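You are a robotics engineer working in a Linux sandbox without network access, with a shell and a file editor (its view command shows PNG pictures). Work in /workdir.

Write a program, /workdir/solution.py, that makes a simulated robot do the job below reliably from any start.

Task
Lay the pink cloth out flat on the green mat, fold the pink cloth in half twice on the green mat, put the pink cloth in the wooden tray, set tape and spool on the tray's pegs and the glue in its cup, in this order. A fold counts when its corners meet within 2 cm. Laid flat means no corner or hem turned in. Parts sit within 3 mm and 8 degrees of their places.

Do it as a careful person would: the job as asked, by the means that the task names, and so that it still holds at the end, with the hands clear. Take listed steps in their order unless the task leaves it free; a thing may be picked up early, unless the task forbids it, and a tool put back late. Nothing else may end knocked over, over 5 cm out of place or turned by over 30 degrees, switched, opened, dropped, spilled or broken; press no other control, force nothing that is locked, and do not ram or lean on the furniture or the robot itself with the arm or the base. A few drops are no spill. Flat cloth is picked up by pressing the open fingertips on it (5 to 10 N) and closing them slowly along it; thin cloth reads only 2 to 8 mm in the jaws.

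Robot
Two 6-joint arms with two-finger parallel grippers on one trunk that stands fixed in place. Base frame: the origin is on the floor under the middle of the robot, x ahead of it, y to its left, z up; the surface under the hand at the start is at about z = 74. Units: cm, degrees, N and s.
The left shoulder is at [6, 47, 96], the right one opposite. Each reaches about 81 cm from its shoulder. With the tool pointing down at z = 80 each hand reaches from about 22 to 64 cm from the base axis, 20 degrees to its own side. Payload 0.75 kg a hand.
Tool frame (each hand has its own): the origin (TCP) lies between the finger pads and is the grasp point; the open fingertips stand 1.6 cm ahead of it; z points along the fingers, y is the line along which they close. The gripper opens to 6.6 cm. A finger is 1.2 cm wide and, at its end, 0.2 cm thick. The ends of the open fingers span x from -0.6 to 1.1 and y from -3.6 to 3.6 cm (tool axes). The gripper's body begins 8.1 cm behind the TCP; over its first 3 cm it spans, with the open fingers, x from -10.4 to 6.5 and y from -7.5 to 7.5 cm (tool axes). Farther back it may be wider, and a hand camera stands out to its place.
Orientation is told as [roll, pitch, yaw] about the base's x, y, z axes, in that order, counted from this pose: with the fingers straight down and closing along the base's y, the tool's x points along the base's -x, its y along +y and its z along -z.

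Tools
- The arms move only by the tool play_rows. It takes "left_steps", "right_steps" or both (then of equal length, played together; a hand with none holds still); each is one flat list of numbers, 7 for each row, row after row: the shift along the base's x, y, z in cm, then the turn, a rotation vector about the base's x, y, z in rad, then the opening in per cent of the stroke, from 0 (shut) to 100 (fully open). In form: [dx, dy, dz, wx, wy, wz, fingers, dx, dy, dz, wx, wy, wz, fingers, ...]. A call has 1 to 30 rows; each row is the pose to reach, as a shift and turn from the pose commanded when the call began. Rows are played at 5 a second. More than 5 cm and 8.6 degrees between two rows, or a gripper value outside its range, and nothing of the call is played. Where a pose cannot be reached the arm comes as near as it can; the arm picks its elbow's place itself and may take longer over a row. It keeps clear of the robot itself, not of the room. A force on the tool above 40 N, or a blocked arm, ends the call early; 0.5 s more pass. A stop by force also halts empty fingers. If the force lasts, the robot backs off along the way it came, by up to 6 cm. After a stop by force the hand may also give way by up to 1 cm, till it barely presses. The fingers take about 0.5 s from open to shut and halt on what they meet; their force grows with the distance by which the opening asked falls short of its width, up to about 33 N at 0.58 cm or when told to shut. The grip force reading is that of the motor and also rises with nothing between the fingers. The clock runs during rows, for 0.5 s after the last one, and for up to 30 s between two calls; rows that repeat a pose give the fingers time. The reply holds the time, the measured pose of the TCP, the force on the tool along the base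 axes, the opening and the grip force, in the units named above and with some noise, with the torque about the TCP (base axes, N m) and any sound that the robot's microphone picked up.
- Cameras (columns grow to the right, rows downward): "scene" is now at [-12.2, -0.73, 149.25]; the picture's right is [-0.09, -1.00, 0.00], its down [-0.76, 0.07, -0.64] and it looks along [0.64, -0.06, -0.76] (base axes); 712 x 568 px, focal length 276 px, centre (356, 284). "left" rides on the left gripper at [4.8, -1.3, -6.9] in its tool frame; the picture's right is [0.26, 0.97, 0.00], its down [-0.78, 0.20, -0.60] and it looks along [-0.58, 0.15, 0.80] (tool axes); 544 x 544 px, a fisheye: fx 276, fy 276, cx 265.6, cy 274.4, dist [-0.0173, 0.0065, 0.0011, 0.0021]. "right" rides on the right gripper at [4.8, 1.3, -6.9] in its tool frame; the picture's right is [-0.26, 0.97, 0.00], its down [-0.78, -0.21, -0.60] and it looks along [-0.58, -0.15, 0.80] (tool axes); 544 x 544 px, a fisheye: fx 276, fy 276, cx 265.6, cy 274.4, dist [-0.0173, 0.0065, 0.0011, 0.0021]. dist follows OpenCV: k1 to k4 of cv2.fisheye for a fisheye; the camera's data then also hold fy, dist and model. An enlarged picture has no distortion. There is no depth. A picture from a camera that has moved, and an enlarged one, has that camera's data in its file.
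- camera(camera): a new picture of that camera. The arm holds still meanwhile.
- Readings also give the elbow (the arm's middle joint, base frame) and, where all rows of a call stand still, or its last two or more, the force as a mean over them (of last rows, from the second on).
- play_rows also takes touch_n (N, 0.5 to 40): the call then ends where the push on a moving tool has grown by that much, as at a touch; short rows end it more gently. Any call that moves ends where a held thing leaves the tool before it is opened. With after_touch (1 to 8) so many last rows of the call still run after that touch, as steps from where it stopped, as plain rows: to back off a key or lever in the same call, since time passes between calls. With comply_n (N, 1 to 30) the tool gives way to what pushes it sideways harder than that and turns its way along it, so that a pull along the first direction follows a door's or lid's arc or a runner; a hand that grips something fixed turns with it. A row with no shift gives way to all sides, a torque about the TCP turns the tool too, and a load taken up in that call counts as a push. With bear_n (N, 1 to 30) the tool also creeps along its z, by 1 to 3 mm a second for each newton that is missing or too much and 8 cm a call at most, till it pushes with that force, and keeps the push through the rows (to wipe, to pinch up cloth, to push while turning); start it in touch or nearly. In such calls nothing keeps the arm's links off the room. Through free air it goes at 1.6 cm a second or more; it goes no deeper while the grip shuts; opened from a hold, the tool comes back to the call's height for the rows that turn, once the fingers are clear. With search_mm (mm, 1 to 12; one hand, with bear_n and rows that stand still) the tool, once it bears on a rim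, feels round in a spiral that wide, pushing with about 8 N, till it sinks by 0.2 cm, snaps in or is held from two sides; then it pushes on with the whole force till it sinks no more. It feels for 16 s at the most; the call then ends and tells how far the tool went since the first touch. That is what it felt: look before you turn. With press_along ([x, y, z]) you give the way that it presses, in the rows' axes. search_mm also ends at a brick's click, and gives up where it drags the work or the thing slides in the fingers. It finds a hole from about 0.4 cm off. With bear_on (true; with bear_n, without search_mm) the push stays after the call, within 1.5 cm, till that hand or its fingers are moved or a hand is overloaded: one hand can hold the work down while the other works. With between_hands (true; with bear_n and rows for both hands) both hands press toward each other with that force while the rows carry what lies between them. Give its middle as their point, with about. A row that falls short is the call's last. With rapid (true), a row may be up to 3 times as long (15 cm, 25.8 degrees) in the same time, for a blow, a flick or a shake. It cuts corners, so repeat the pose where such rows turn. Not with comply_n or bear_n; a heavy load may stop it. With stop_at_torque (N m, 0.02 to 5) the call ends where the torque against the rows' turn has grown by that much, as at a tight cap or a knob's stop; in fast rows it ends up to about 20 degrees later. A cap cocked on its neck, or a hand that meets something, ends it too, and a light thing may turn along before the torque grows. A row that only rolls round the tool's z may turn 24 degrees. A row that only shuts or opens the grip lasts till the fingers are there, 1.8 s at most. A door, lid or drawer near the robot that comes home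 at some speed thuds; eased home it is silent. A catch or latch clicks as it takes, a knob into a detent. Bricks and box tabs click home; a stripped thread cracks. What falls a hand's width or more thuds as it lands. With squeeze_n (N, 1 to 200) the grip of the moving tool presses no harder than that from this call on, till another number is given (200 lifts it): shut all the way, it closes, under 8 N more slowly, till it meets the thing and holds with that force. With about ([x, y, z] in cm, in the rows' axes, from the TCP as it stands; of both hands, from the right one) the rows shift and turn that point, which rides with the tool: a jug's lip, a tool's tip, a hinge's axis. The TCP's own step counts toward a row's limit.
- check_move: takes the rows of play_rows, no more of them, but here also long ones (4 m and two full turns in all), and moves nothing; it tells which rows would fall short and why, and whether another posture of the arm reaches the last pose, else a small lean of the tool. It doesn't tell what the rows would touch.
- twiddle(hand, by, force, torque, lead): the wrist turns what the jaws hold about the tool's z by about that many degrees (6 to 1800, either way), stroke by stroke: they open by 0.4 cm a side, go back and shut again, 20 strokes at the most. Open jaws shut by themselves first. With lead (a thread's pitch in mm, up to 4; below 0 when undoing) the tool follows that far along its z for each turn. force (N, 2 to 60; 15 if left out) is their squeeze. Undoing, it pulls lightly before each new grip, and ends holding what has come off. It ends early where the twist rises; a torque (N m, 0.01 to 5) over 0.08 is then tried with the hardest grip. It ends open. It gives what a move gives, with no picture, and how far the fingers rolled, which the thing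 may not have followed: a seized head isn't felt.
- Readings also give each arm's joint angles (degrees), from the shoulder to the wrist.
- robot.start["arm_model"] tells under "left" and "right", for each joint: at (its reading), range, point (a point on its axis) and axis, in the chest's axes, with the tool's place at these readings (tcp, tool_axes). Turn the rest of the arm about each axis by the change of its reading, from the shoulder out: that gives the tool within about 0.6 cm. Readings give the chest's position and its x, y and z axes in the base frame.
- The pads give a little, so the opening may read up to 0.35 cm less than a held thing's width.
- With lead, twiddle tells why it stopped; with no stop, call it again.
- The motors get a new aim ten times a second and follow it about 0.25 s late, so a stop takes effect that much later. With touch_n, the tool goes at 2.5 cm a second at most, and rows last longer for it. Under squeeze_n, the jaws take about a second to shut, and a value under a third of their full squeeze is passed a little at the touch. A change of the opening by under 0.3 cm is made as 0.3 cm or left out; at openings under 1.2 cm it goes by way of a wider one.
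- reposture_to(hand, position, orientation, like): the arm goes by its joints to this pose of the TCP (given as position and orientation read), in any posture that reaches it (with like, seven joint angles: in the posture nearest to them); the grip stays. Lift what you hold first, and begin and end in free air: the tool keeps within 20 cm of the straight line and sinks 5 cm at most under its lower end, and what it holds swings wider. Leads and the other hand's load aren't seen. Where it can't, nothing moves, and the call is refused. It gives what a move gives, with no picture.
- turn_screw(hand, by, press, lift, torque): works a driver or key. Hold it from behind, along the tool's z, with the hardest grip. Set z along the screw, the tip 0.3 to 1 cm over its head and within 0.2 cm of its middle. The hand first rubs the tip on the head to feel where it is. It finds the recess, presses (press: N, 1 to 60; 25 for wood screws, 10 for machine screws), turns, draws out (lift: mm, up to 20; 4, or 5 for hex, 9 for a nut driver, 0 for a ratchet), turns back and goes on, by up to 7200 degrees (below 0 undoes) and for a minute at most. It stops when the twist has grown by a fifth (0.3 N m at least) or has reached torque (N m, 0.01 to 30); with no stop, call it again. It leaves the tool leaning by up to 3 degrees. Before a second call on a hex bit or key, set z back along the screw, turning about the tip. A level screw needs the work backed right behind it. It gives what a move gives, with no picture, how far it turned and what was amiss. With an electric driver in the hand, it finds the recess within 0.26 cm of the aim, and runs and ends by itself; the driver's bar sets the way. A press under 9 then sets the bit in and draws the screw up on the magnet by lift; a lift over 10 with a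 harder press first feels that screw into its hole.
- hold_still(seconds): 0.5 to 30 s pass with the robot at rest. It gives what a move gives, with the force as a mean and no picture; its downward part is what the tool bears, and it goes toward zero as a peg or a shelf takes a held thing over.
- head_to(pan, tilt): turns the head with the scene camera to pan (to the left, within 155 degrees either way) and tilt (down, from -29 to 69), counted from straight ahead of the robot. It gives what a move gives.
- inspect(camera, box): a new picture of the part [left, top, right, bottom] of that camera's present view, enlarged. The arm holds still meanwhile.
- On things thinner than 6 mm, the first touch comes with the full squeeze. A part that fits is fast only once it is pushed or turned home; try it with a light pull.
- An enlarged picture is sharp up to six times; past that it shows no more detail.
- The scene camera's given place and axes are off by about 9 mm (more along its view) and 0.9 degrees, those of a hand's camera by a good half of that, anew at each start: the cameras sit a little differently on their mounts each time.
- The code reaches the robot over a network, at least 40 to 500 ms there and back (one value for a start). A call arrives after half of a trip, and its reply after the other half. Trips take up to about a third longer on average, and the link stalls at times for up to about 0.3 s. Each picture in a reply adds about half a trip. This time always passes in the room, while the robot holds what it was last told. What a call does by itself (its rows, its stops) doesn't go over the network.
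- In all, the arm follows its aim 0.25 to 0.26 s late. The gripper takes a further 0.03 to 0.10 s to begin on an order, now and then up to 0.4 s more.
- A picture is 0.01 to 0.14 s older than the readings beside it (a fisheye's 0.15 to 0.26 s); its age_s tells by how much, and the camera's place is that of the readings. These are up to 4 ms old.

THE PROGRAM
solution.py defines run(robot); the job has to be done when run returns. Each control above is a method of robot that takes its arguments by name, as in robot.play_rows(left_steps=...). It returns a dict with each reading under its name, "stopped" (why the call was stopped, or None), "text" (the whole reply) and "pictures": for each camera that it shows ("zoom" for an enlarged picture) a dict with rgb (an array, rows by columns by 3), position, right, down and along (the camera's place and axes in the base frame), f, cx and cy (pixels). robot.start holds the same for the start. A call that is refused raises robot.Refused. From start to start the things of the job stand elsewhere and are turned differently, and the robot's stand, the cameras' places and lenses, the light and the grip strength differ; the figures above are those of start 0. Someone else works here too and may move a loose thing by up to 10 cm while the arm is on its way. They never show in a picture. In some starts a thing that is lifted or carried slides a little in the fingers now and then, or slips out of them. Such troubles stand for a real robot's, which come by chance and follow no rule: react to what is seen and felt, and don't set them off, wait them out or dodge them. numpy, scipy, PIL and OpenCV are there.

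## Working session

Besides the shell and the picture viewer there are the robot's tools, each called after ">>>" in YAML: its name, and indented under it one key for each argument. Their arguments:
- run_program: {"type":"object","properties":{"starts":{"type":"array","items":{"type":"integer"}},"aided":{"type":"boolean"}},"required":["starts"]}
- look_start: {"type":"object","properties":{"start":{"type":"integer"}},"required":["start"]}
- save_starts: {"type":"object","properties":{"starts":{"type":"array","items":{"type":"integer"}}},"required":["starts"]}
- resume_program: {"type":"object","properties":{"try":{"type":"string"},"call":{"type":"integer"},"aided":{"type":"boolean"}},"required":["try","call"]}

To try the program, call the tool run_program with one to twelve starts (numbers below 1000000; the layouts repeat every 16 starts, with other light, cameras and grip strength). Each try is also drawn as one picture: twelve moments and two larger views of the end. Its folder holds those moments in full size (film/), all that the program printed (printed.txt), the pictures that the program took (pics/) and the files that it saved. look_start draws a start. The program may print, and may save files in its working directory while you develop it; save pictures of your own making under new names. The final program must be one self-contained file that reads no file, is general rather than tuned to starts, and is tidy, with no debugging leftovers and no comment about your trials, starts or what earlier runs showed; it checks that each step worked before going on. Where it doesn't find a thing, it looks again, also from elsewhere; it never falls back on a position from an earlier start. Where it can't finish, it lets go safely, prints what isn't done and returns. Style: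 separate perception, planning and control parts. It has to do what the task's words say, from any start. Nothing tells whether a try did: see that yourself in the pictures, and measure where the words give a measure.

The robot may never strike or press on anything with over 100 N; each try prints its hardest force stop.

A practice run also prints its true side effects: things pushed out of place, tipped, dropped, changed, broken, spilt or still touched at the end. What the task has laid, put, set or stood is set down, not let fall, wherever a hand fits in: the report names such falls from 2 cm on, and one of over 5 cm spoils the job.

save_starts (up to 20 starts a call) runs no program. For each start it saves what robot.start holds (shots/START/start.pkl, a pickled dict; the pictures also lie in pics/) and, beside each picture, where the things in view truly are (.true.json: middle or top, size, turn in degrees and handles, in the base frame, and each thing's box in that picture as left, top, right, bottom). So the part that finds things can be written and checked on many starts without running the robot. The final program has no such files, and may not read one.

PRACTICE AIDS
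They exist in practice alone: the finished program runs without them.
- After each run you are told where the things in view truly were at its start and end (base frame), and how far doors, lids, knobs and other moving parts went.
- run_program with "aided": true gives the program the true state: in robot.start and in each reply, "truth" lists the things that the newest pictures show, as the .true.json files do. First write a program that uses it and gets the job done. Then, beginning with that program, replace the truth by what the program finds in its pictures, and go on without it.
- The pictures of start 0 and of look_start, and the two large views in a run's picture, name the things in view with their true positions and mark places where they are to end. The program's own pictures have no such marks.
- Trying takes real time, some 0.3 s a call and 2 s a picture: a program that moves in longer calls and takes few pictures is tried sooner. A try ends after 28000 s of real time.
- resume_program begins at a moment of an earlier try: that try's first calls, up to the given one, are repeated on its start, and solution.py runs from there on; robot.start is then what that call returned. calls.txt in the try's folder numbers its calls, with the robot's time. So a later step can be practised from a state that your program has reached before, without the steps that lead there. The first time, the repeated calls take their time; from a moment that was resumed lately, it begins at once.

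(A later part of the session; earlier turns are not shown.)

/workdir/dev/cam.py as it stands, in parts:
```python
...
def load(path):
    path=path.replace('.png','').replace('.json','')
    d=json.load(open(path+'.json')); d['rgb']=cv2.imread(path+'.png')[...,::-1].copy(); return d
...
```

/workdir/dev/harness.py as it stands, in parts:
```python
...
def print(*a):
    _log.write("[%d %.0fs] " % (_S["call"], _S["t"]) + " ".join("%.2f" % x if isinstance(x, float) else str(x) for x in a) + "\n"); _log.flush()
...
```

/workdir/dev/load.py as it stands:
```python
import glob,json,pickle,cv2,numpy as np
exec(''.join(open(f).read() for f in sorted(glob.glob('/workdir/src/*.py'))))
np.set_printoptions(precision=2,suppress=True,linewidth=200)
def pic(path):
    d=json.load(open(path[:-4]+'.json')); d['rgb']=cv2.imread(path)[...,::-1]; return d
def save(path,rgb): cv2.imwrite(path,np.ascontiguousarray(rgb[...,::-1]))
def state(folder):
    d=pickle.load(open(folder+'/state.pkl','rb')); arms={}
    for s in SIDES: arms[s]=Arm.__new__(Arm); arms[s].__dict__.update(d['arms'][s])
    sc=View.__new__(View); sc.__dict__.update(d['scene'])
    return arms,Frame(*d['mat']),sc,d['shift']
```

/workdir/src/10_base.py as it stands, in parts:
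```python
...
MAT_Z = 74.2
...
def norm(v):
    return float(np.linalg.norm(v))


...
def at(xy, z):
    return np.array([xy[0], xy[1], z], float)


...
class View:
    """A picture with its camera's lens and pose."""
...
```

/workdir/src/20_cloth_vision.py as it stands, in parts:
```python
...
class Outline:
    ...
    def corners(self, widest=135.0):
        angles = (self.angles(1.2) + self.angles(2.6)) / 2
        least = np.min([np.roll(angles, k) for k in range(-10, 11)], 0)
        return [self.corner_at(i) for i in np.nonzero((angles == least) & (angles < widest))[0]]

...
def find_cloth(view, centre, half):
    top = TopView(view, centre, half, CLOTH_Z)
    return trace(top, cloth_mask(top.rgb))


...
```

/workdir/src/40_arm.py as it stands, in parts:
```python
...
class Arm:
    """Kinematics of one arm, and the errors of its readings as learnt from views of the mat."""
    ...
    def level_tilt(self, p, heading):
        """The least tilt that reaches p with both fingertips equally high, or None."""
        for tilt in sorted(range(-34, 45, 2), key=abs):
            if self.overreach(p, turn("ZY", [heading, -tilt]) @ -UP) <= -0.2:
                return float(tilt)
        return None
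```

View /tmp/m.png

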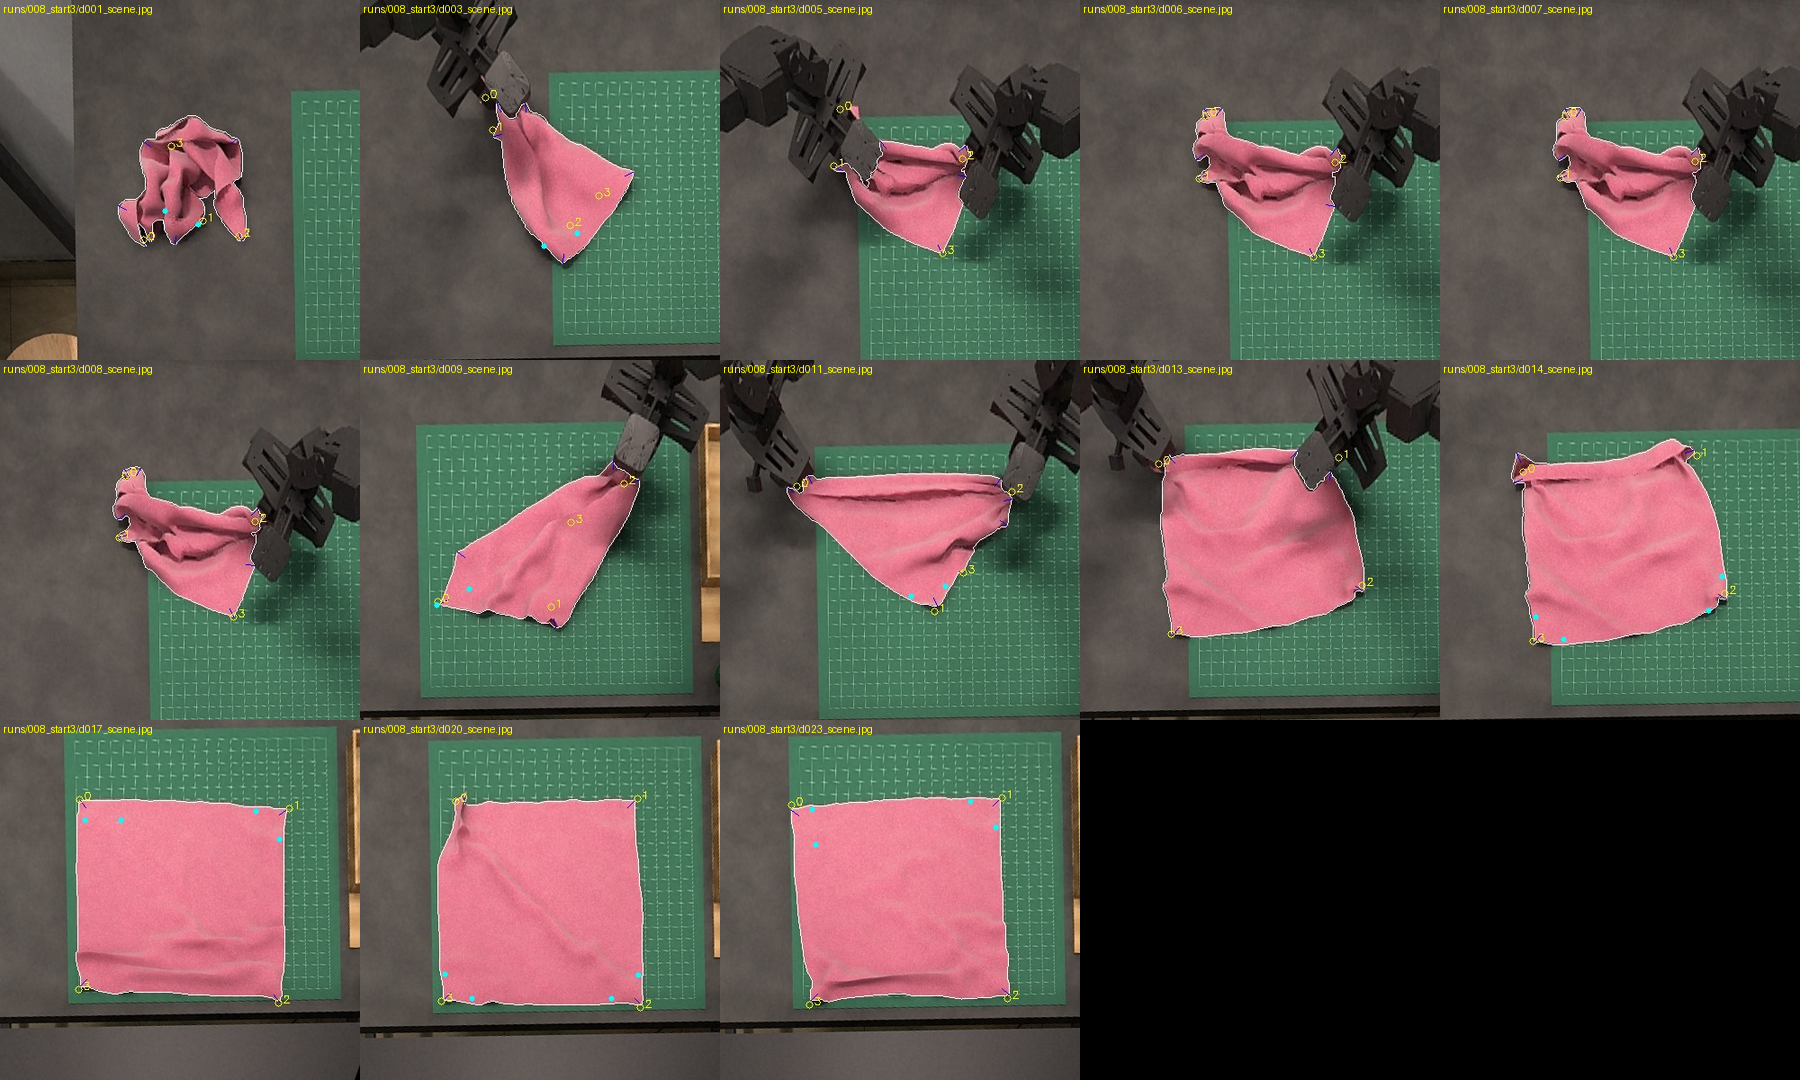

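```bash
cd /workdir && for s in 0 1 2 3 4 5; do echo == $s; grep -v "pinch\|TEXT" runs/006_start$s/log.txt | cut -c1-200 | head -40; done
```

```text
== 0
[15 20s] calibrated Frame(origin=array([47.6, -9.4]), yaw=0.0) [-1.4  0.6] [4, 4]
[17 26s]   look d001_scene.jpg area 321 [[37.5, 38.9, 75.9], [41.9, 29.7, 75.0], [42.6, 21.3, 76.7], [56.2, 37.4, 74.1]] 0.23
[22 41s]   take left [36.8 38.9] ang 103 -> True 0.30
[25 52s]   look d003_scene.jpg area 389 [[37.2, 33.9, 76.6], [38.0, 19.7, 74.0], [39.7, -1.8, 74.3], [40.0, 3.6, 75.4]] 0.27
[25 52s] trail 31.30
[28 57s]   look d004_scene.jpg area 404 [[37.0, 34.2, 74.1], [38.0, 19.7, 74.0], [39.7, -1.8, 74.3], [40.0, 3.6, 75.4]] 0.30
[34 75s]   take right [38.6 -1. ] ang 113 -> True 0.30
[37 84s]   look d006_scene.jpg area 444 [[45.0, -1.3, 74.3], [32.7, -5.3, 74.3], [34.2, -34.5, 79.9], [41.2, -25.6, 74.3]] 0.32
[37 84s] trail 34.03
[40 90s]   look d007_scene.jpg area 441 [[45.0, -1.3, 74.3], [32.7, -5.3, 74.3], [35.0, -35.5, 75.0], [41.2, -25.6, 74.3]] 0.35
[46 108s]   take left [43.9  2.9] ang 97 -> True 0.23
[49 117s]   look d009_scene.jpg area 321 [[37.7, 32.4, 75.4], [32.9, 17.0, 74.4], [35.5, -3.0, 75.1], [33.7, 1.9, 75.7]] 0.23
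[49 117s] trail 32.16
[52 123s]   look d010_scene.jpg area 327 [[36.1, 32.2, 74.1], [32.9, 17.0, 74.3], [35.5, -2.9, 75.1], [33.7, 2.0, 75.7]] 0.26
[58 136s]   take right [35.1 -1.9] ang 63 -> True 0.30
[59 136s]   look d012_scene.jpg area 251 [[36.1, 31.9, 74.1], [32.8, 16.5, 74.4], [35.5, -2.8, 78.0], [36.2, 0.4, 74.7]] 0.23
[61 142s]   take left [45.7  8.7] ang 58 -> False 6.57
[63 149s]   look d014_scene.jpg area 245 [[36.6, 31.2, 74.1], [32.9, 16.4, 74.4], [35.4, -3.2, 77.9], [36.0, -0.1, 74.6]] 0.24
[74 169s]   take left [45.1  8.3] ang 54 -> False 6.54
[77 171s]   look d016_scene.jpg area 264 [[37.0, 31.1, 74.1], [32.9, 16.4, 74.4], [36.7, -4.2, 78.0], [37.6, -1.1, 74.6]] 0.25
[86 182s]   take left [32.8 12.7] ang 155 -> False 6.50
[88 183s]   look d018_scene.jpg area 268 [[37.0, 31.1, 74.1], [32.9, 16.4, 74.4], [36.7, -4.2, 78.0], [37.7, -1.2, 74.6]] 0.25
[97 194s]   take left [32.8 12.6] ang 155 -> False 6.50
[98 195s] Traceback (most recent call last):
  File "solution.py", line 938, in run
    try: _run(_Robot(robot))
         ~~~~^^^^^^^^^^^^^^^
  File "solution.py", line 865, in run
    rig=Rig(robot); rig.calibrate(); ClothWork(rig).spread()
                                     ~~~~~~~~~~~~~~~~~~~~~^^
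  File "solution.py", line 854, in spread
    self.take_some(picker, side_corner)
    ~~~~~~~~~~~~~~^^^^^^^^^^^^^^^^^^^^^
  File "solution.py", line 795, in take_some

[98 195s] real time 668
== 1
[15 17s] calibrated Frame(origin=array([43.8, -4.3]), yaw=0.9835183355217225) [-0.2  0.7] [4, 4]
[17 21s]   look d001_scene.jpg area 349 [[35.0, 41.4, 74.1], [40.2, 32.4, 77.1], [40.0, 25.0, 74.1], [53.9, 41.6, 74.1]] 0.23
[22 35s]   take left [38.9 25.3] ang 81 -> True 0.24
[25 45s]   look d003_scene.jpg area 404 [[31.6, -8.8, 74.4], [36.0, 1.0, 74.3], [36.6, 33.3, 80.1], [35.5, 3.2, 74.4]] 0.33
[25 45s] trail 40.79
[26 45s]   look d004_scene.jpg area 404 [[31.6, -8.8, 74.4], [36.0, 1.0, 74.3], [36.5, 33.3, 80.1], [35.5, 3.2, 74.4]] 0.33
[33 65s]   take right [47.8  2.3] ang 132 -> True 0.18
[35 72s]   pair (26.599373327616146, 29.0, -5.0, 25.0, 54.0) [[-9.9, 7.4, 2.8], [-9.8, -5.4, 2.5]] [0.24, 0.18]
[36 72s]   look d006_scene.jpg area 582 [[37.2, -22.2, 74.3], [47.6, -19.7, 74.3], [55.0, 12.0, 76.7], [33.7, -5.4, 74.3]] 0.48
[39 80s]   look d007_scene.jpg area 604 [[37.1, -22.3, 74.3], [47.7, -19.6, 74.3], [55.0, 12.0, 76.7], [33.7, -5.4, 74.3]] 0.49
[44 90s]   take right [31.  -6.1] ang 151 -> True 0.15
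[46 98s]   pair (24.35051320498817, 31.0, -2.0, 60.0, 31.0) [[0.3, -0.8, 2.0], [1.4, 1.7, 2.2]] [0.24, 0.15]
[47 98s]   look d009_scene.jpg area 628 [[54.5, -24.0, 74.3], [56.1, 8.1, 75.9], [27.4, 13.4, 78.0], [30.0, -15.6, 75.1]] 0.74
[50 104s]   look d010_scene.jpg area 963 [[54.5, -24.0, 74.3], [56.1, 8.1, 75.9], [27.1, 14.7, 75.2], [28.0, -14.9, 74.3]] 0.80
[50 104s] real time 308
== 2
[15 19s] calibrated Frame(origin=array([48.9, -9.3]), yaw=0.32008129389150497) [-0.1  0.7] [4, 4]
[17 24s]   look d001_scene.jpg area 390 [[42.0, 41.1, 74.6], [41.3, 31.9, 75.2], [39.2, 21.7, 75.8], [56.8, 34.5, 74.1]] 0.26
[22 34s]   take left [39.6 36.3] ang 80 -> True 0.48
[25 44s]   look d003_scene.jpg area 338 [[35.0, 36.4, 76.2], [33.8, 26.5, 75.5], [32.7, 13.1, 74.4], [42.9, 13.6, 74.1]] 0.25
[25 44s] trail 22.26
[28 49s]   look d004_scene.jpg area 380 [[35.7, 36.8, 75.7], [35.1, 25.7, 74.1], [32.7, 13.1, 74.4], [42.9, 13.6, 74.1]] 0.28
[34 62s]   take right [44.9  9.4] ang 115 -> True 0.22
[37 70s]   look d006_scene.jpg area 448 [[42.5, -1.4, 74.3], [31.5, -1.5, 74.3], [45.3, -27.9, 74.3], [36.3, -29.7, 78.0]] 0.39
[37 70s] trail 32.78
[40 76s]   look d007_scene.jpg area 492 [[42.5, -1.5, 74.3], [31.5, -1.5, 74.3], [45.3, -27.9, 74.3], [34.3, -32.1, 75.2]] 0.41
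[46 87s]   take left [29.   1.9] ang 132 -> True 0.14
[49 96s]   look d009_scene.jpg area 438 [[35.2, 15.2, 74.7], [33.3, 22.2, 76.6], [37.2, -4.5, 74.3], [38.4, -5.1, 74.3]] 0.34
[49 96s] trail 36.92
[50 96s]   look d010_scene.jpg area 438 [[35.2, 15.2, 74.7], [33.3, 22.2, 76.6], [37.2, -4.5, 74.3], [38.4, -5.1, 74.3]] 0.34
[52 102s]   take right [46.3 13.8] ang 162 -> False 6.59
[54 107s]   look d012_scene.jpg area 439 [[35.2, 15.2, 74.7], [33.2, 22.2, 76.6], [37.2, -4.4, 74.3], [38.4, -5.0, 74.3]] 0.34
[56 113s]   take right [46.3 13.9] ang 161 -> False 6.59
[58 118s]   look d014_scene.jpg area 439 [[35.2, 15.2, 74.7], [33.2, 22.2, 76.6], [37.2, -4.4, 74.3], [38.4, -5.0, 74.3]] 0.34
[64 135s]   take right [28.7 -0.7] ang 134 -> True 0.24
[66 143s]   pair (29.70991568464965, 29.0, -5.0, 25.0, 54.0) [[-8.3, 5.9, 2.5], [-9.9, -4.2, 0.8]] [0.14, 0.24]
[67 143s]   look d016_scene.jpg area 420 [[37.8, 2.2, 74.3], [46.3, 8.7, 76.8], [49.6, -20.6, 74.3], [53.0, -19.9, 74.2]] 0.32
[70 148s]   look d017_scene.jpg area 442 [[37.9, 2.3, 74.3], [46.3, 8.7, 76.8], [49.5, -20.4, 74.3], [52.9, -19.7, 74.3]] 0.33
[75 159s]   take right [37.9  2.8] ang 92 -> True 0.22
[77 167s]   pair (13.508584073482501, 31.0, -2.0, 60.0, 31.0) [[2.8, -6.2, 1.5], [1.5, 3.0, 2.8]] [0.13, 0.22]
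[78 167s]   look d019_scene.jpg area 237 [[27.2, -13.4, 77.7], [29.5, -5.5, 79.0], [57.4, -10.2, 74.6], [55.9, -13.0, 74.3]] 0.39
[81 173s]   look d020_scene.jpg area 479 [[25.5, -12.6, 74.3], [29.1, -6.3, 76.9], [57.4, -10.2, 74.6], [55.9, -13.0, 74.3]] 0.40
[81 173s] real time 532
== 3
[15 20s] calibrated Frame(origin=array([48.1, -9.2]), yaw=0.939192403456417) [-0.9  0.8] [4, 4]
[17 25s]   look d001_scene.jpg area 297 [[46.3, 37.8, 74.1], [49.5, 27.9, 76.2], [46.9, 21.9, 74.4], [62.0, 33.1, 77.7]] 0.19
[22 40s]   take left [44.7 33.5] ang 79 -> True 0.54
[25 50s]   look d003_scene.jpg area 321 [[37.0, 36.2, 76.7], [34.2, 29.3, 74.1], [33.7, 4.3, 74.3], [44.3, 12.2, 74.3]] 0.26
[25 50s] trail 25.61
[28 55s]   look d004_scene.jpg area 408 [[37.6, 37.5, 75.2], [33.4, 29.4, 74.1], [33.5, 4.2, 74.3], [44.3, 12.2, 74.3]] 0.29
[34 68s]   take right [32.5  4.8] ang 87 -> True 0.16
[37 76s]   look d006_scene.jpg area 477 [[37.2, 11.1, 74.3], [33.6, -11.4, 74.3], [35.3, -35.4, 79.4], [38.1, -8.3, 74.3]] 0.39
[37 76s] trail 41.47
[38 76s]   look d007_scene.jpg area 477 [[37.2, 11.1, 74.3], [33.6, -11.4, 74.3], [35.3, -35.4, 79.4], [38.1, -8.4, 74.3]] 0.39
[40 82s]   take left [26.2 -4.9] ang 153 -> False 6.56
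[42 87s]   look d009_scene.jpg area 478 [[37.2, 11.1, 74.3], [33.6, -11.4, 74.3], [35.2, -35.5, 79.2], [38.1, -8.4, 74.3]] 0.39
[44 92s]   take left [26.2 -5.1] ang 153 -> False 6.56
[46 97s]   look d011_scene.jpg area 478 [[37.2, 11.1, 74.3], [33.6, -11.4, 74.3], [35.1, -35.5, 79.1], [38.1, -8.4, 74.3]] 0.39
[53 118s]   take left [44.2 -5.9] ang 149 -> True 0.26
[55 125s]   pair (19.47386935646438, 29.0, 5.0, 25.0, 54.0) [[-13.4, 7.5, 1.3], [-10.0, -9.3, 2.9]] [0.24, 0.16]
[56 125s]   look d013_scene.jpg area 648 [[41.6, 14.1, 74.2], [27.6, 0.0, 74.7], [54.0, -11.1, 76.4], [55.6, 8.8, 74.3]] 0.52
[60 135s]   look d014_scene.jpg area 673 [[41.7, 14.1, 74.2], [27.6, 0.0, 74.8], [54.1, -11.0, 76.3], [55.5, 8.8, 74.3]] 0.53
[66 150s]   take left [26.9  4.6] ang 149 -> True 0.12
[68 158s]   pair (25.94149327438496, 31.0, -2.0, 60.0, 31.0) [[2.0, -1.3, 3.6], [0.5, 1.4, 2.1]] [0.12, 0.16]
[69 158s]   look d016_scene.jpg area 656 [[58.5, 16.7, 74.2], [27.6, 11.4, 74.3], [26.4, -17.5, 77.7], [57.6, -18.0, 74.3]] 0.78
[72 163s]   look d017_scene.jpg area 969 [[58.5, 16.7, 74.2], [27.4, 11.3, 74.3], [25.8, -18.7, 74.2], [57.6, -18.0, 74.3]] 0.80
[72 163s] real time 549
== 4
[15 16s] calibrated Frame(origin=array([43.1, -5. ]), yaw=0.0) [-0.9  0. ] [4, 4]
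[17 21s]   look d001_scene.jpg area 367 [[38.2, 45.6, 74.2], [38.7, 35.5, 74.1], [34.3, 26.9, 74.1], [50.5, 38.9, 74.0]] 0.27
[23 36s]   take left [33.1 26.4] ang 80 -> True 0.22
[26 46s]   look d003_scene.jpg area 402 [[40.0, -9.7, 74.3], [35.2, 4.7, 75.3], [37.6, 33.2, 79.7], [36.7, 6.2, 74.3]] 0.30
[26 46s] trail 39.49
[27 46s]   look d004_scene.jpg area 400 [[40.0, -9.7, 74.3], [35.2, 4.7, 75.3], [37.6, 33.2, 79.7], [36.7, 6.2, 74.3]] 0.30
[34 59s]   take right [29.5  8.6] ang 136 -> False 6.55
[36 63s]   look d006_scene.jpg area 397 [[40.0, -9.7, 74.3], [35.0, 4.9, 75.1], [37.5, 33.3, 79.5], [36.6, 6.3, 74.3]] 0.30
[43 75s]   take right [29.4  8.8] ang 131 -> False 6.55
[45 79s]   look d008_scene.jpg area 402 [[39.8, -9.4, 74.3], [34.6, 5.9, 74.7], [37.4, 33.4, 79.5], [35.7, 8.7, 74.3]] 0.30
[47 84s]   take right [45.3  7.4] ang 164 -> False 6.55
[49 88s]   look d010_scene.jpg area 402 [[39.8, -9.4, 74.3], [34.6, 5.9, 74.7], [37.4, 33.4, 79.5], [35.7, 8.7, 74.3]] 0.30
[51 94s]   take right [45.3  7.3] ang 164 -> False 6.55
[52 98s] Traceback (most recent call last):
  File "solution.py", line 938, in run
    try: _run(_Robot(robot))
         ~~~~^^^^^^^^^^^^^^^
  File "solution.py", line 865, in run
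    rig=Rig(robot); rig.calibrate(); ClothWork(rig).spread()
                                     ~~~~~~~~~~~~~~~~~~~~~^^
  File "solution.py", line 854, in spread
    self.take_some(picker, side_corner)
    ~~~~~~~~~~~~~~^^^^^^^^^^^^^^^^^^^^^
  File "solution.py", line 795, in take_some

[52 98s] real time 284
== 5
[15 20s] calibrated Frame(origin=array([43.4, -4.4]), yaw=0.3237072880500591) [-0.6  0.6] [4, 4]
[17 25s]   look d001_scene.jpg area 379 [[31.1, 45.6, 74.8], [32.3, 35.2, 76.5], [29.1, 24.3, 75.2], [49.7, 37.7, 74.1]] 0.27
[22 35s]   take left [29.1 40.2] ang 81 -> True 0.42
[25 45s]   look d003_scene.jpg area 269 [[34.8, 29.3, 74.1], [34.2, 28.6, 75.8], [34.2, 13.5, 74.2], [41.1, 13.0, 74.4]] 0.21
[25 45s] trail 21.92
[28 50s]   look d004_scene.jpg area 299 [[35.0, 29.6, 74.1], [32.4, 27.6, 75.6], [34.2, 13.5, 74.2], [41.2, 13.0, 74.4]] 0.22
[33 67s]   take right [28.9  9.2] ang 74 -> True 0.51
[36 75s]   look d006_scene.jpg area 378 [[35.7, 3.9, 74.3], [40.9, -8.2, 74.3], [34.9, -28.9, 76.5], [39.7, -23.6, 74.6]] 0.33
[36 75s] trail 34.20
[39 80s]   look d007_scene.jpg area 417 [[35.7, 3.9, 74.3], [40.9, -8.2, 74.3], [34.9, -30.1, 74.6], [39.7, -23.4, 74.6]] 0.35
[45 97s]   take left [34.7  4.1] ang 87 -> True 0.22
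[48 107s]   look d009_scene.jpg area 418 [[35.1, 33.9, 80.0], [36.1, 4.4, 74.3], [32.9, -11.7, 74.3], [44.2, 7.3, 74.5]] 0.34
[48 107s] trail 41.37
[49 107s]   look d010_scene.jpg area 419 [[35.1, 33.9, 80.0], [36.1, 4.4, 74.3], [32.9, -11.7, 74.3], [44.2, 7.3, 74.5]] 0.34
[55 129s]   take right [45.7  5.6] ang 145 -> True 0.10
[57 137s]   pair (21.827948238491903, 29.0, -5.0, 25.0, 54.0) [[-11.3, 8.7, 3.2], [-10.7, -6.1, 1.5]] [0.22, 0.1]
[58 137s]   look d012_scene.jpg area 278 [[53.8, 10.5, 76.3], [27.6, -0.4, 77.6], [35.8, -7.7, 74.3], [29.9, 2.6, 76.8]] 0.26
[61 142s]   look d013_scene.jpg area 278 [[53.9, 10.4, 76.2], [27.6, -0.3, 77.6], [35.8, -7.7, 74.3], [30.0, 2.7, 76.8]] 0.26
[66 153s]   take right [25.6 -3.9] ang 119 -> True 0.26
[68 162s]   pair (28.00201404710424, 31.0, -2.0, 60.0, 31.0) [[1.7, -1.6, 2.8], [1.2, 1.1, 3.7]] [0.22, 0.26]
[69 162s]   look d015_scene.jpg area 276 [[26.0, 13.2, 78.6], [43.9, -8.2, 74.3], [36.6, -14.9, 76.1], [45.1, -8.4, 74.2]] 0.31
[72 167s]   look d016_scene.jpg area 454 [[24.9, 13.2, 74.3], [43.9, -8.2, 74.3], [38.2, -16.7, 75.0], [45.1, -8.4, 74.3]] 0.39
[72 167s] real time 559
```

```bash
cd /workdir && cat dev/mock.py dev/m1.py; cat > dev/h1.py <<'E'
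exec(open('/workdir/dev/load.py').read())
hit={}
for n in range(16):
    st=pickle.load(open(f'shots/{n}/start.pkl','rb'))
    v=View(st['pictures']['scene']); arm=Arm('left',st)
    tj=json.load(open(glob.glob(f'shots/{n}/pics/*scene.true.json')[0]))
    things=tj if isinstance(tj,list) else tj.get('things',tj)
    t=[x for x in things if x['name']=='pink cloth'][0]; C=np.array(t['own_corners'])
    o=find_cloth(v,(47,5),60)
    cen=o.points.mean(0)
    cs=o.corners(150)
    print(n,'area %.0f'%o.area,[(int(c.angle),round(norm(c.xy-cen),1),round(np.linalg.norm(C[:,:2]-c.xy,axis=1).min(),1)) for c in sorted(cs,key=lambda c:-norm(c.xy-cen))][:5])
st=pickle.load(open('shots/0/start.pkl','rb'))
for s,p in (('left',(60.2,10.5)),('left',(58,15)),('right',(60.2,-21.5)),('right',(58,-17.5)),('right',(36,10)),('right',(34,14))):
    a=Arm(s,st); print(s,p,[(h,a.level_tilt(at(p,MAT_Z+3),h)) for h in (0,20,-20,45,-45,70,-70,90,-90,180)])
E
python3 dev/h1.py
```

```text
exec(open('/workdir/dev/load.py').read())
class Mock:
    """Perfect arms and a flat polygon for cloth."""
    class Refused(Exception): pass
    def __init__(s, n):
        s.start=pickle.load(open(f'/workdir/shots/{n}/start.pkl','rb')); s.arms={h:Arm(h,s.start) for h in SIDES}
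        s.pose={h:s.arms[h].read_pose(s.start) for h in SIDES}; s.w={h:6.6 for h in SIDES}; s.t=0; s.poly=None; s.worst={}; s.taut=29
    def reply(s):
        r={'stopped':None,'t':s.t,'text':''}
        for h in SIDES:
            p,R=s.pose[h]; r[h+'_position']=p; r[h+'_orientation']=Rotation.from_matrix(R@TOOL_DOWN).as_euler('xyz',degrees=True); r[h+'_width']=max(s.w[h],0.2); r[h+'_wrist_force']=[0,0,0]
        return r
    def hold_still(s,seconds): return s.reply()
    def play_rows(s,left_steps=None,right_steps=None,bear_n=None,press_along=None,**k):
        for h,rows in (('left',left_steps),('right',right_steps)):
            if rows is None: continue
            rows=np.reshape(rows,(-1,7)); assert len(rows)<=30; p0,R0=s.pose[h]; a=s.arms[h]
            for r in rows:
                p,R=p0+r[:3],turn_by(r[3:6])@R0; assert norm(p-s.pose[h][0])<=5 and norm(turn_vector(R@s.pose[h][1].T))<=np.radians(8.6) and 0<=r[6]<=100
                q=a.inverse(p,R); miss=norm(a.forward(q)[0]-p); q=np.degrees(q)
                if miss>0.5 or abs(q[4])>120 or q[4]<3 or abs(q[3])>100 or q[1]<-20 or q[1]>100: s.worst[(h,*np.round(p/5)*5)]=(round(miss,1),q.round())
                s.pose[h]=(p,R); s.w[h]=r[6]*.066
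            if press_along is not None and press_along[1]:
                d=norm(s.pose['left'][0]-s.pose['right'][0]); s.pose[h]=(s.pose[h][0]+np.array(press_along)*np.clip(s.taut-d,0,4.5),s.pose[h][1])
        s.t+=len(left_steps or right_steps)/7*.2+.7
        return s.reply()
    def render(s,d):
        v=View(d); h,w=v.rgb.shape[:2]; g=v.on_level(np.mgrid[:w,:h].T,CLOTH_Z)
        m=cv2.fillPoly(np.zeros((1200,2000),np.uint8),[((np.array(s.poly)+[0,100])*10).round().astype(int)[:,::-1]],1)
        m=cv2.remap(m,(g[...,1]*10+1000).astype(np.float32),(g[...,0]*10).astype(np.float32),0)
        return dict(d,rgb=np.where(m[...,None]>0,[240,120,150],[90,90,90]).astype(np.uint8))
    def camera(s,camera):
        d=dict(s.start['pictures'][camera])
        if camera!='scene':
            a=s.arms[camera]; p,R=s.pose[camera]; C=R@a.mount_R; d.update(position=p+R@a.mount_p,right=C[:,0],down=C[:,1],along=C[:,2])
        return {'pictures':{camera:s.render(d)}}
    def inspect(s,camera,box): return {'pictures':{'zoom':s.camera(camera)['pictures'][camera]}}
def mock_rig(n):
    m=Mock(n); rig=Rig(m); rig.mat=find_mat(rig.scene); return m,rig
def square(c,h=17.5,hy=None): return [[c[0]+i*h,c[1]+j*(hy or h)] for i,j in ((1,1),(-1,1),(-1,-1),(1,-1))]
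exec(open('/workdir/dev/mock.py').read())
for n in (0,1):
    m,rig=mock_rig(n); w=Spreader(rig); m.poly=[[36,39],[40,30],[38,22],[52,26],[58,35],[50,44]]
    look=w.look; seq=[m.poly,[[62,20],[36,8],[38,-2],[31,-9],[46,-5]],[[63,14],[30,12],[36,-15],[63,-15]],square((46,0),16,17),square((46,0),16,17),square(spread_middle(rig.mat))]
    def f():
        m.poly=seq.pop(0); o=look(); print('look',round(o.area),round(m.t),[rig.tips(s) for s in SIDES],m.worst); m.worst={}; return o
    w.look=f; w.run(); print('done',m.t,spread_middle(rig.mat))
0 area 352 [(100, 13.1, np.float64(4.7)), (98, 12.7, np.float64(0.9)), (113, 12.2, np.float64(1.0)), (99, 11.5, np.float64(10.7)), (145, 10.8, np.float64(10.0))]
1 area 357 [(124, 13.7, np.float64(5.9)), (133, 13.0, np.float64(1.8)), (100, 12.7, np.float64(1.9)), (84, 12.3, np.float64(2.2)), (135, 11.6, np.float64(2.5))]
2 area 417 [(96, 14.4, np.float64(9.4)), (136, 14.0, np.float64(14.6)), (107, 13.2, np.float64(0.8)), (115, 12.9, np.float64(6.4)), (104, 12.5, np.float64(0.5))]
3 area 317 [(104, 14.3, np.float64(7.2)), (135, 13.6, np.float64(9.7)), (68, 12.4, np.float64(1.1)), (112, 10.9, np.float64(9.7)), (36, 10.8, np.float64(1.5))]
4 area 393 [(87, 14.3, np.float64(2.0)), (126, 13.6, np.float64(9.1)), (118, 12.5, np.float64(6.4)), (138, 12.1, np.float64(14.9)), (71, 11.8, np.float64(2.7))]
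5 area 414 [(89, 15.4, np.float64(0.9)), (128, 14.9, np.float64(13.1)), (137, 14.2, np.float64(5.0)), (107, 13.7, np.float64(3.5)), (92, 13.1, np.float64(10.0))]
6 area 344 [(112, 14.3, np.float64(6.5)), (134, 13.5, np.float64(8.9)), (124, 11.7, np.float64(6.6)), (118, 11.7, np.float64(7.5)), (65, 11.6, np.float64(0.9))]
7 area 197 [(103, 11.9, np.float64(8.3)), (97, 10.0, np.float64(8.7)), (56, 9.9, np.float64(2.4)), (113, 9.2, np.float64(1.5)), (124, 8.0, np.float64(1.0))]
8 area 408 [(94, 14.2, np.float64(1.8)), (133, 13.9, np.float64(8.8)), (100, 13.3, np.float64(2.7)), (124, 13.2, np.float64(11.3)), (119, 12.5, np.float64(7.7))]
9 area 381 [(73, 13.8, np.float64(1.8)), (135, 13.1, np.float64(8.5)), (142, 12.9, np.float64(11.0)), (107, 12.4, np.float64(2.5)), (131, 12.3, np.float64(5.6))]
10 area 408 [(101, 15.5, np.float64(7.2)), (89, 13.9, np.float64(1.4)), (136, 13.6, np.float64(9.4)), (65, 13.4, np.float64(1.5)), (127, 12.1, np.float64(12.0))]
11 area 380 [(95, 13.7, np.float64(1.7)), (106, 13.4, np.float64(8.0)), (124, 12.8, np.float64(8.4)), (150, 12.5, np.float64(15.4)), (131, 12.2, np.float64(5.4))]
12 area 318 [(101, 14.3, np.float64(10.6)), (144, 13.3, np.float64(12.6)), (65, 12.2, np.float64(0.8)), (109, 11.5, np.float64(6.9)), (136, 11.0, np.float64(4.6))]
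13 area 334 [(140, 14.0, np.float64(6.0)), (139, 12.7, np.float64(12.5)), (128, 12.6, np.float64(0.5)), (63, 11.3, np.float64(2.8)), (127, 11.3, np.float64(5.1))]
14 area 366 [(144, 13.9, np.float64(10.9)), (144, 13.9, np.float64(13.1)), (139, 13.4, np.float64(11.1)), (32, 13.2, np.float64(2.2)), (92, 12.8, np.float64(0.9))]
15 area 313 [(123, 13.7, np.float64(5.7)), (58, 11.5, np.float64(2.8)), (152, 11.3, np.float64(0.6)), (151, 11.1, np.float64(2.6)), (78, 10.9, np.float64(5.4))]
left (60.2, 10.5) [(0, 26.0), (20, 44.0), (-20, 22.0), (45, None), (-45, 22.0), (70, None), (-70, 26.0), (90, None), (-90, None), (180, -26.0)]
left (58, 15) [(0, 10.0), (20, 14.0), (-20, 10.0), (45, None), (-45, 10.0), (70, None), (-70, 12.0), (90, -18.0), (-90, 18.0), (180, -10.0)]
right (60.2, -21.5) [(0, 6.0), (20, 6.0), (-20, 8.0), (45, 6.0), (-45, 18.0), (70, 8.0), (-70, None), (90, 14.0), (-90, -14.0), (180, -6.0)]
right (58, -17.5) [(0, 6.0), (20, 6.0), (-20, 8.0), (45, 6.0), (-45, 24.0), (70, 8.0), (-70, None), (90, 10.0), (-90, -10.0), (180, -6.0)]
right (36, 10) [(0, None), (20, 26.0), (-20, None), (45, 18.0), (-45, None), (70, 18.0), (-70, -28.0), (90, 20.0), (-90, -20.0), (180, None)]
right (34, 14) [(0, None), (20, 42.0), (-20, None), (45, 28.0), (-45, None), (70, 26.0), (-70, None), (90, 28.0), (-90, -28.0), (180, None)]
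```

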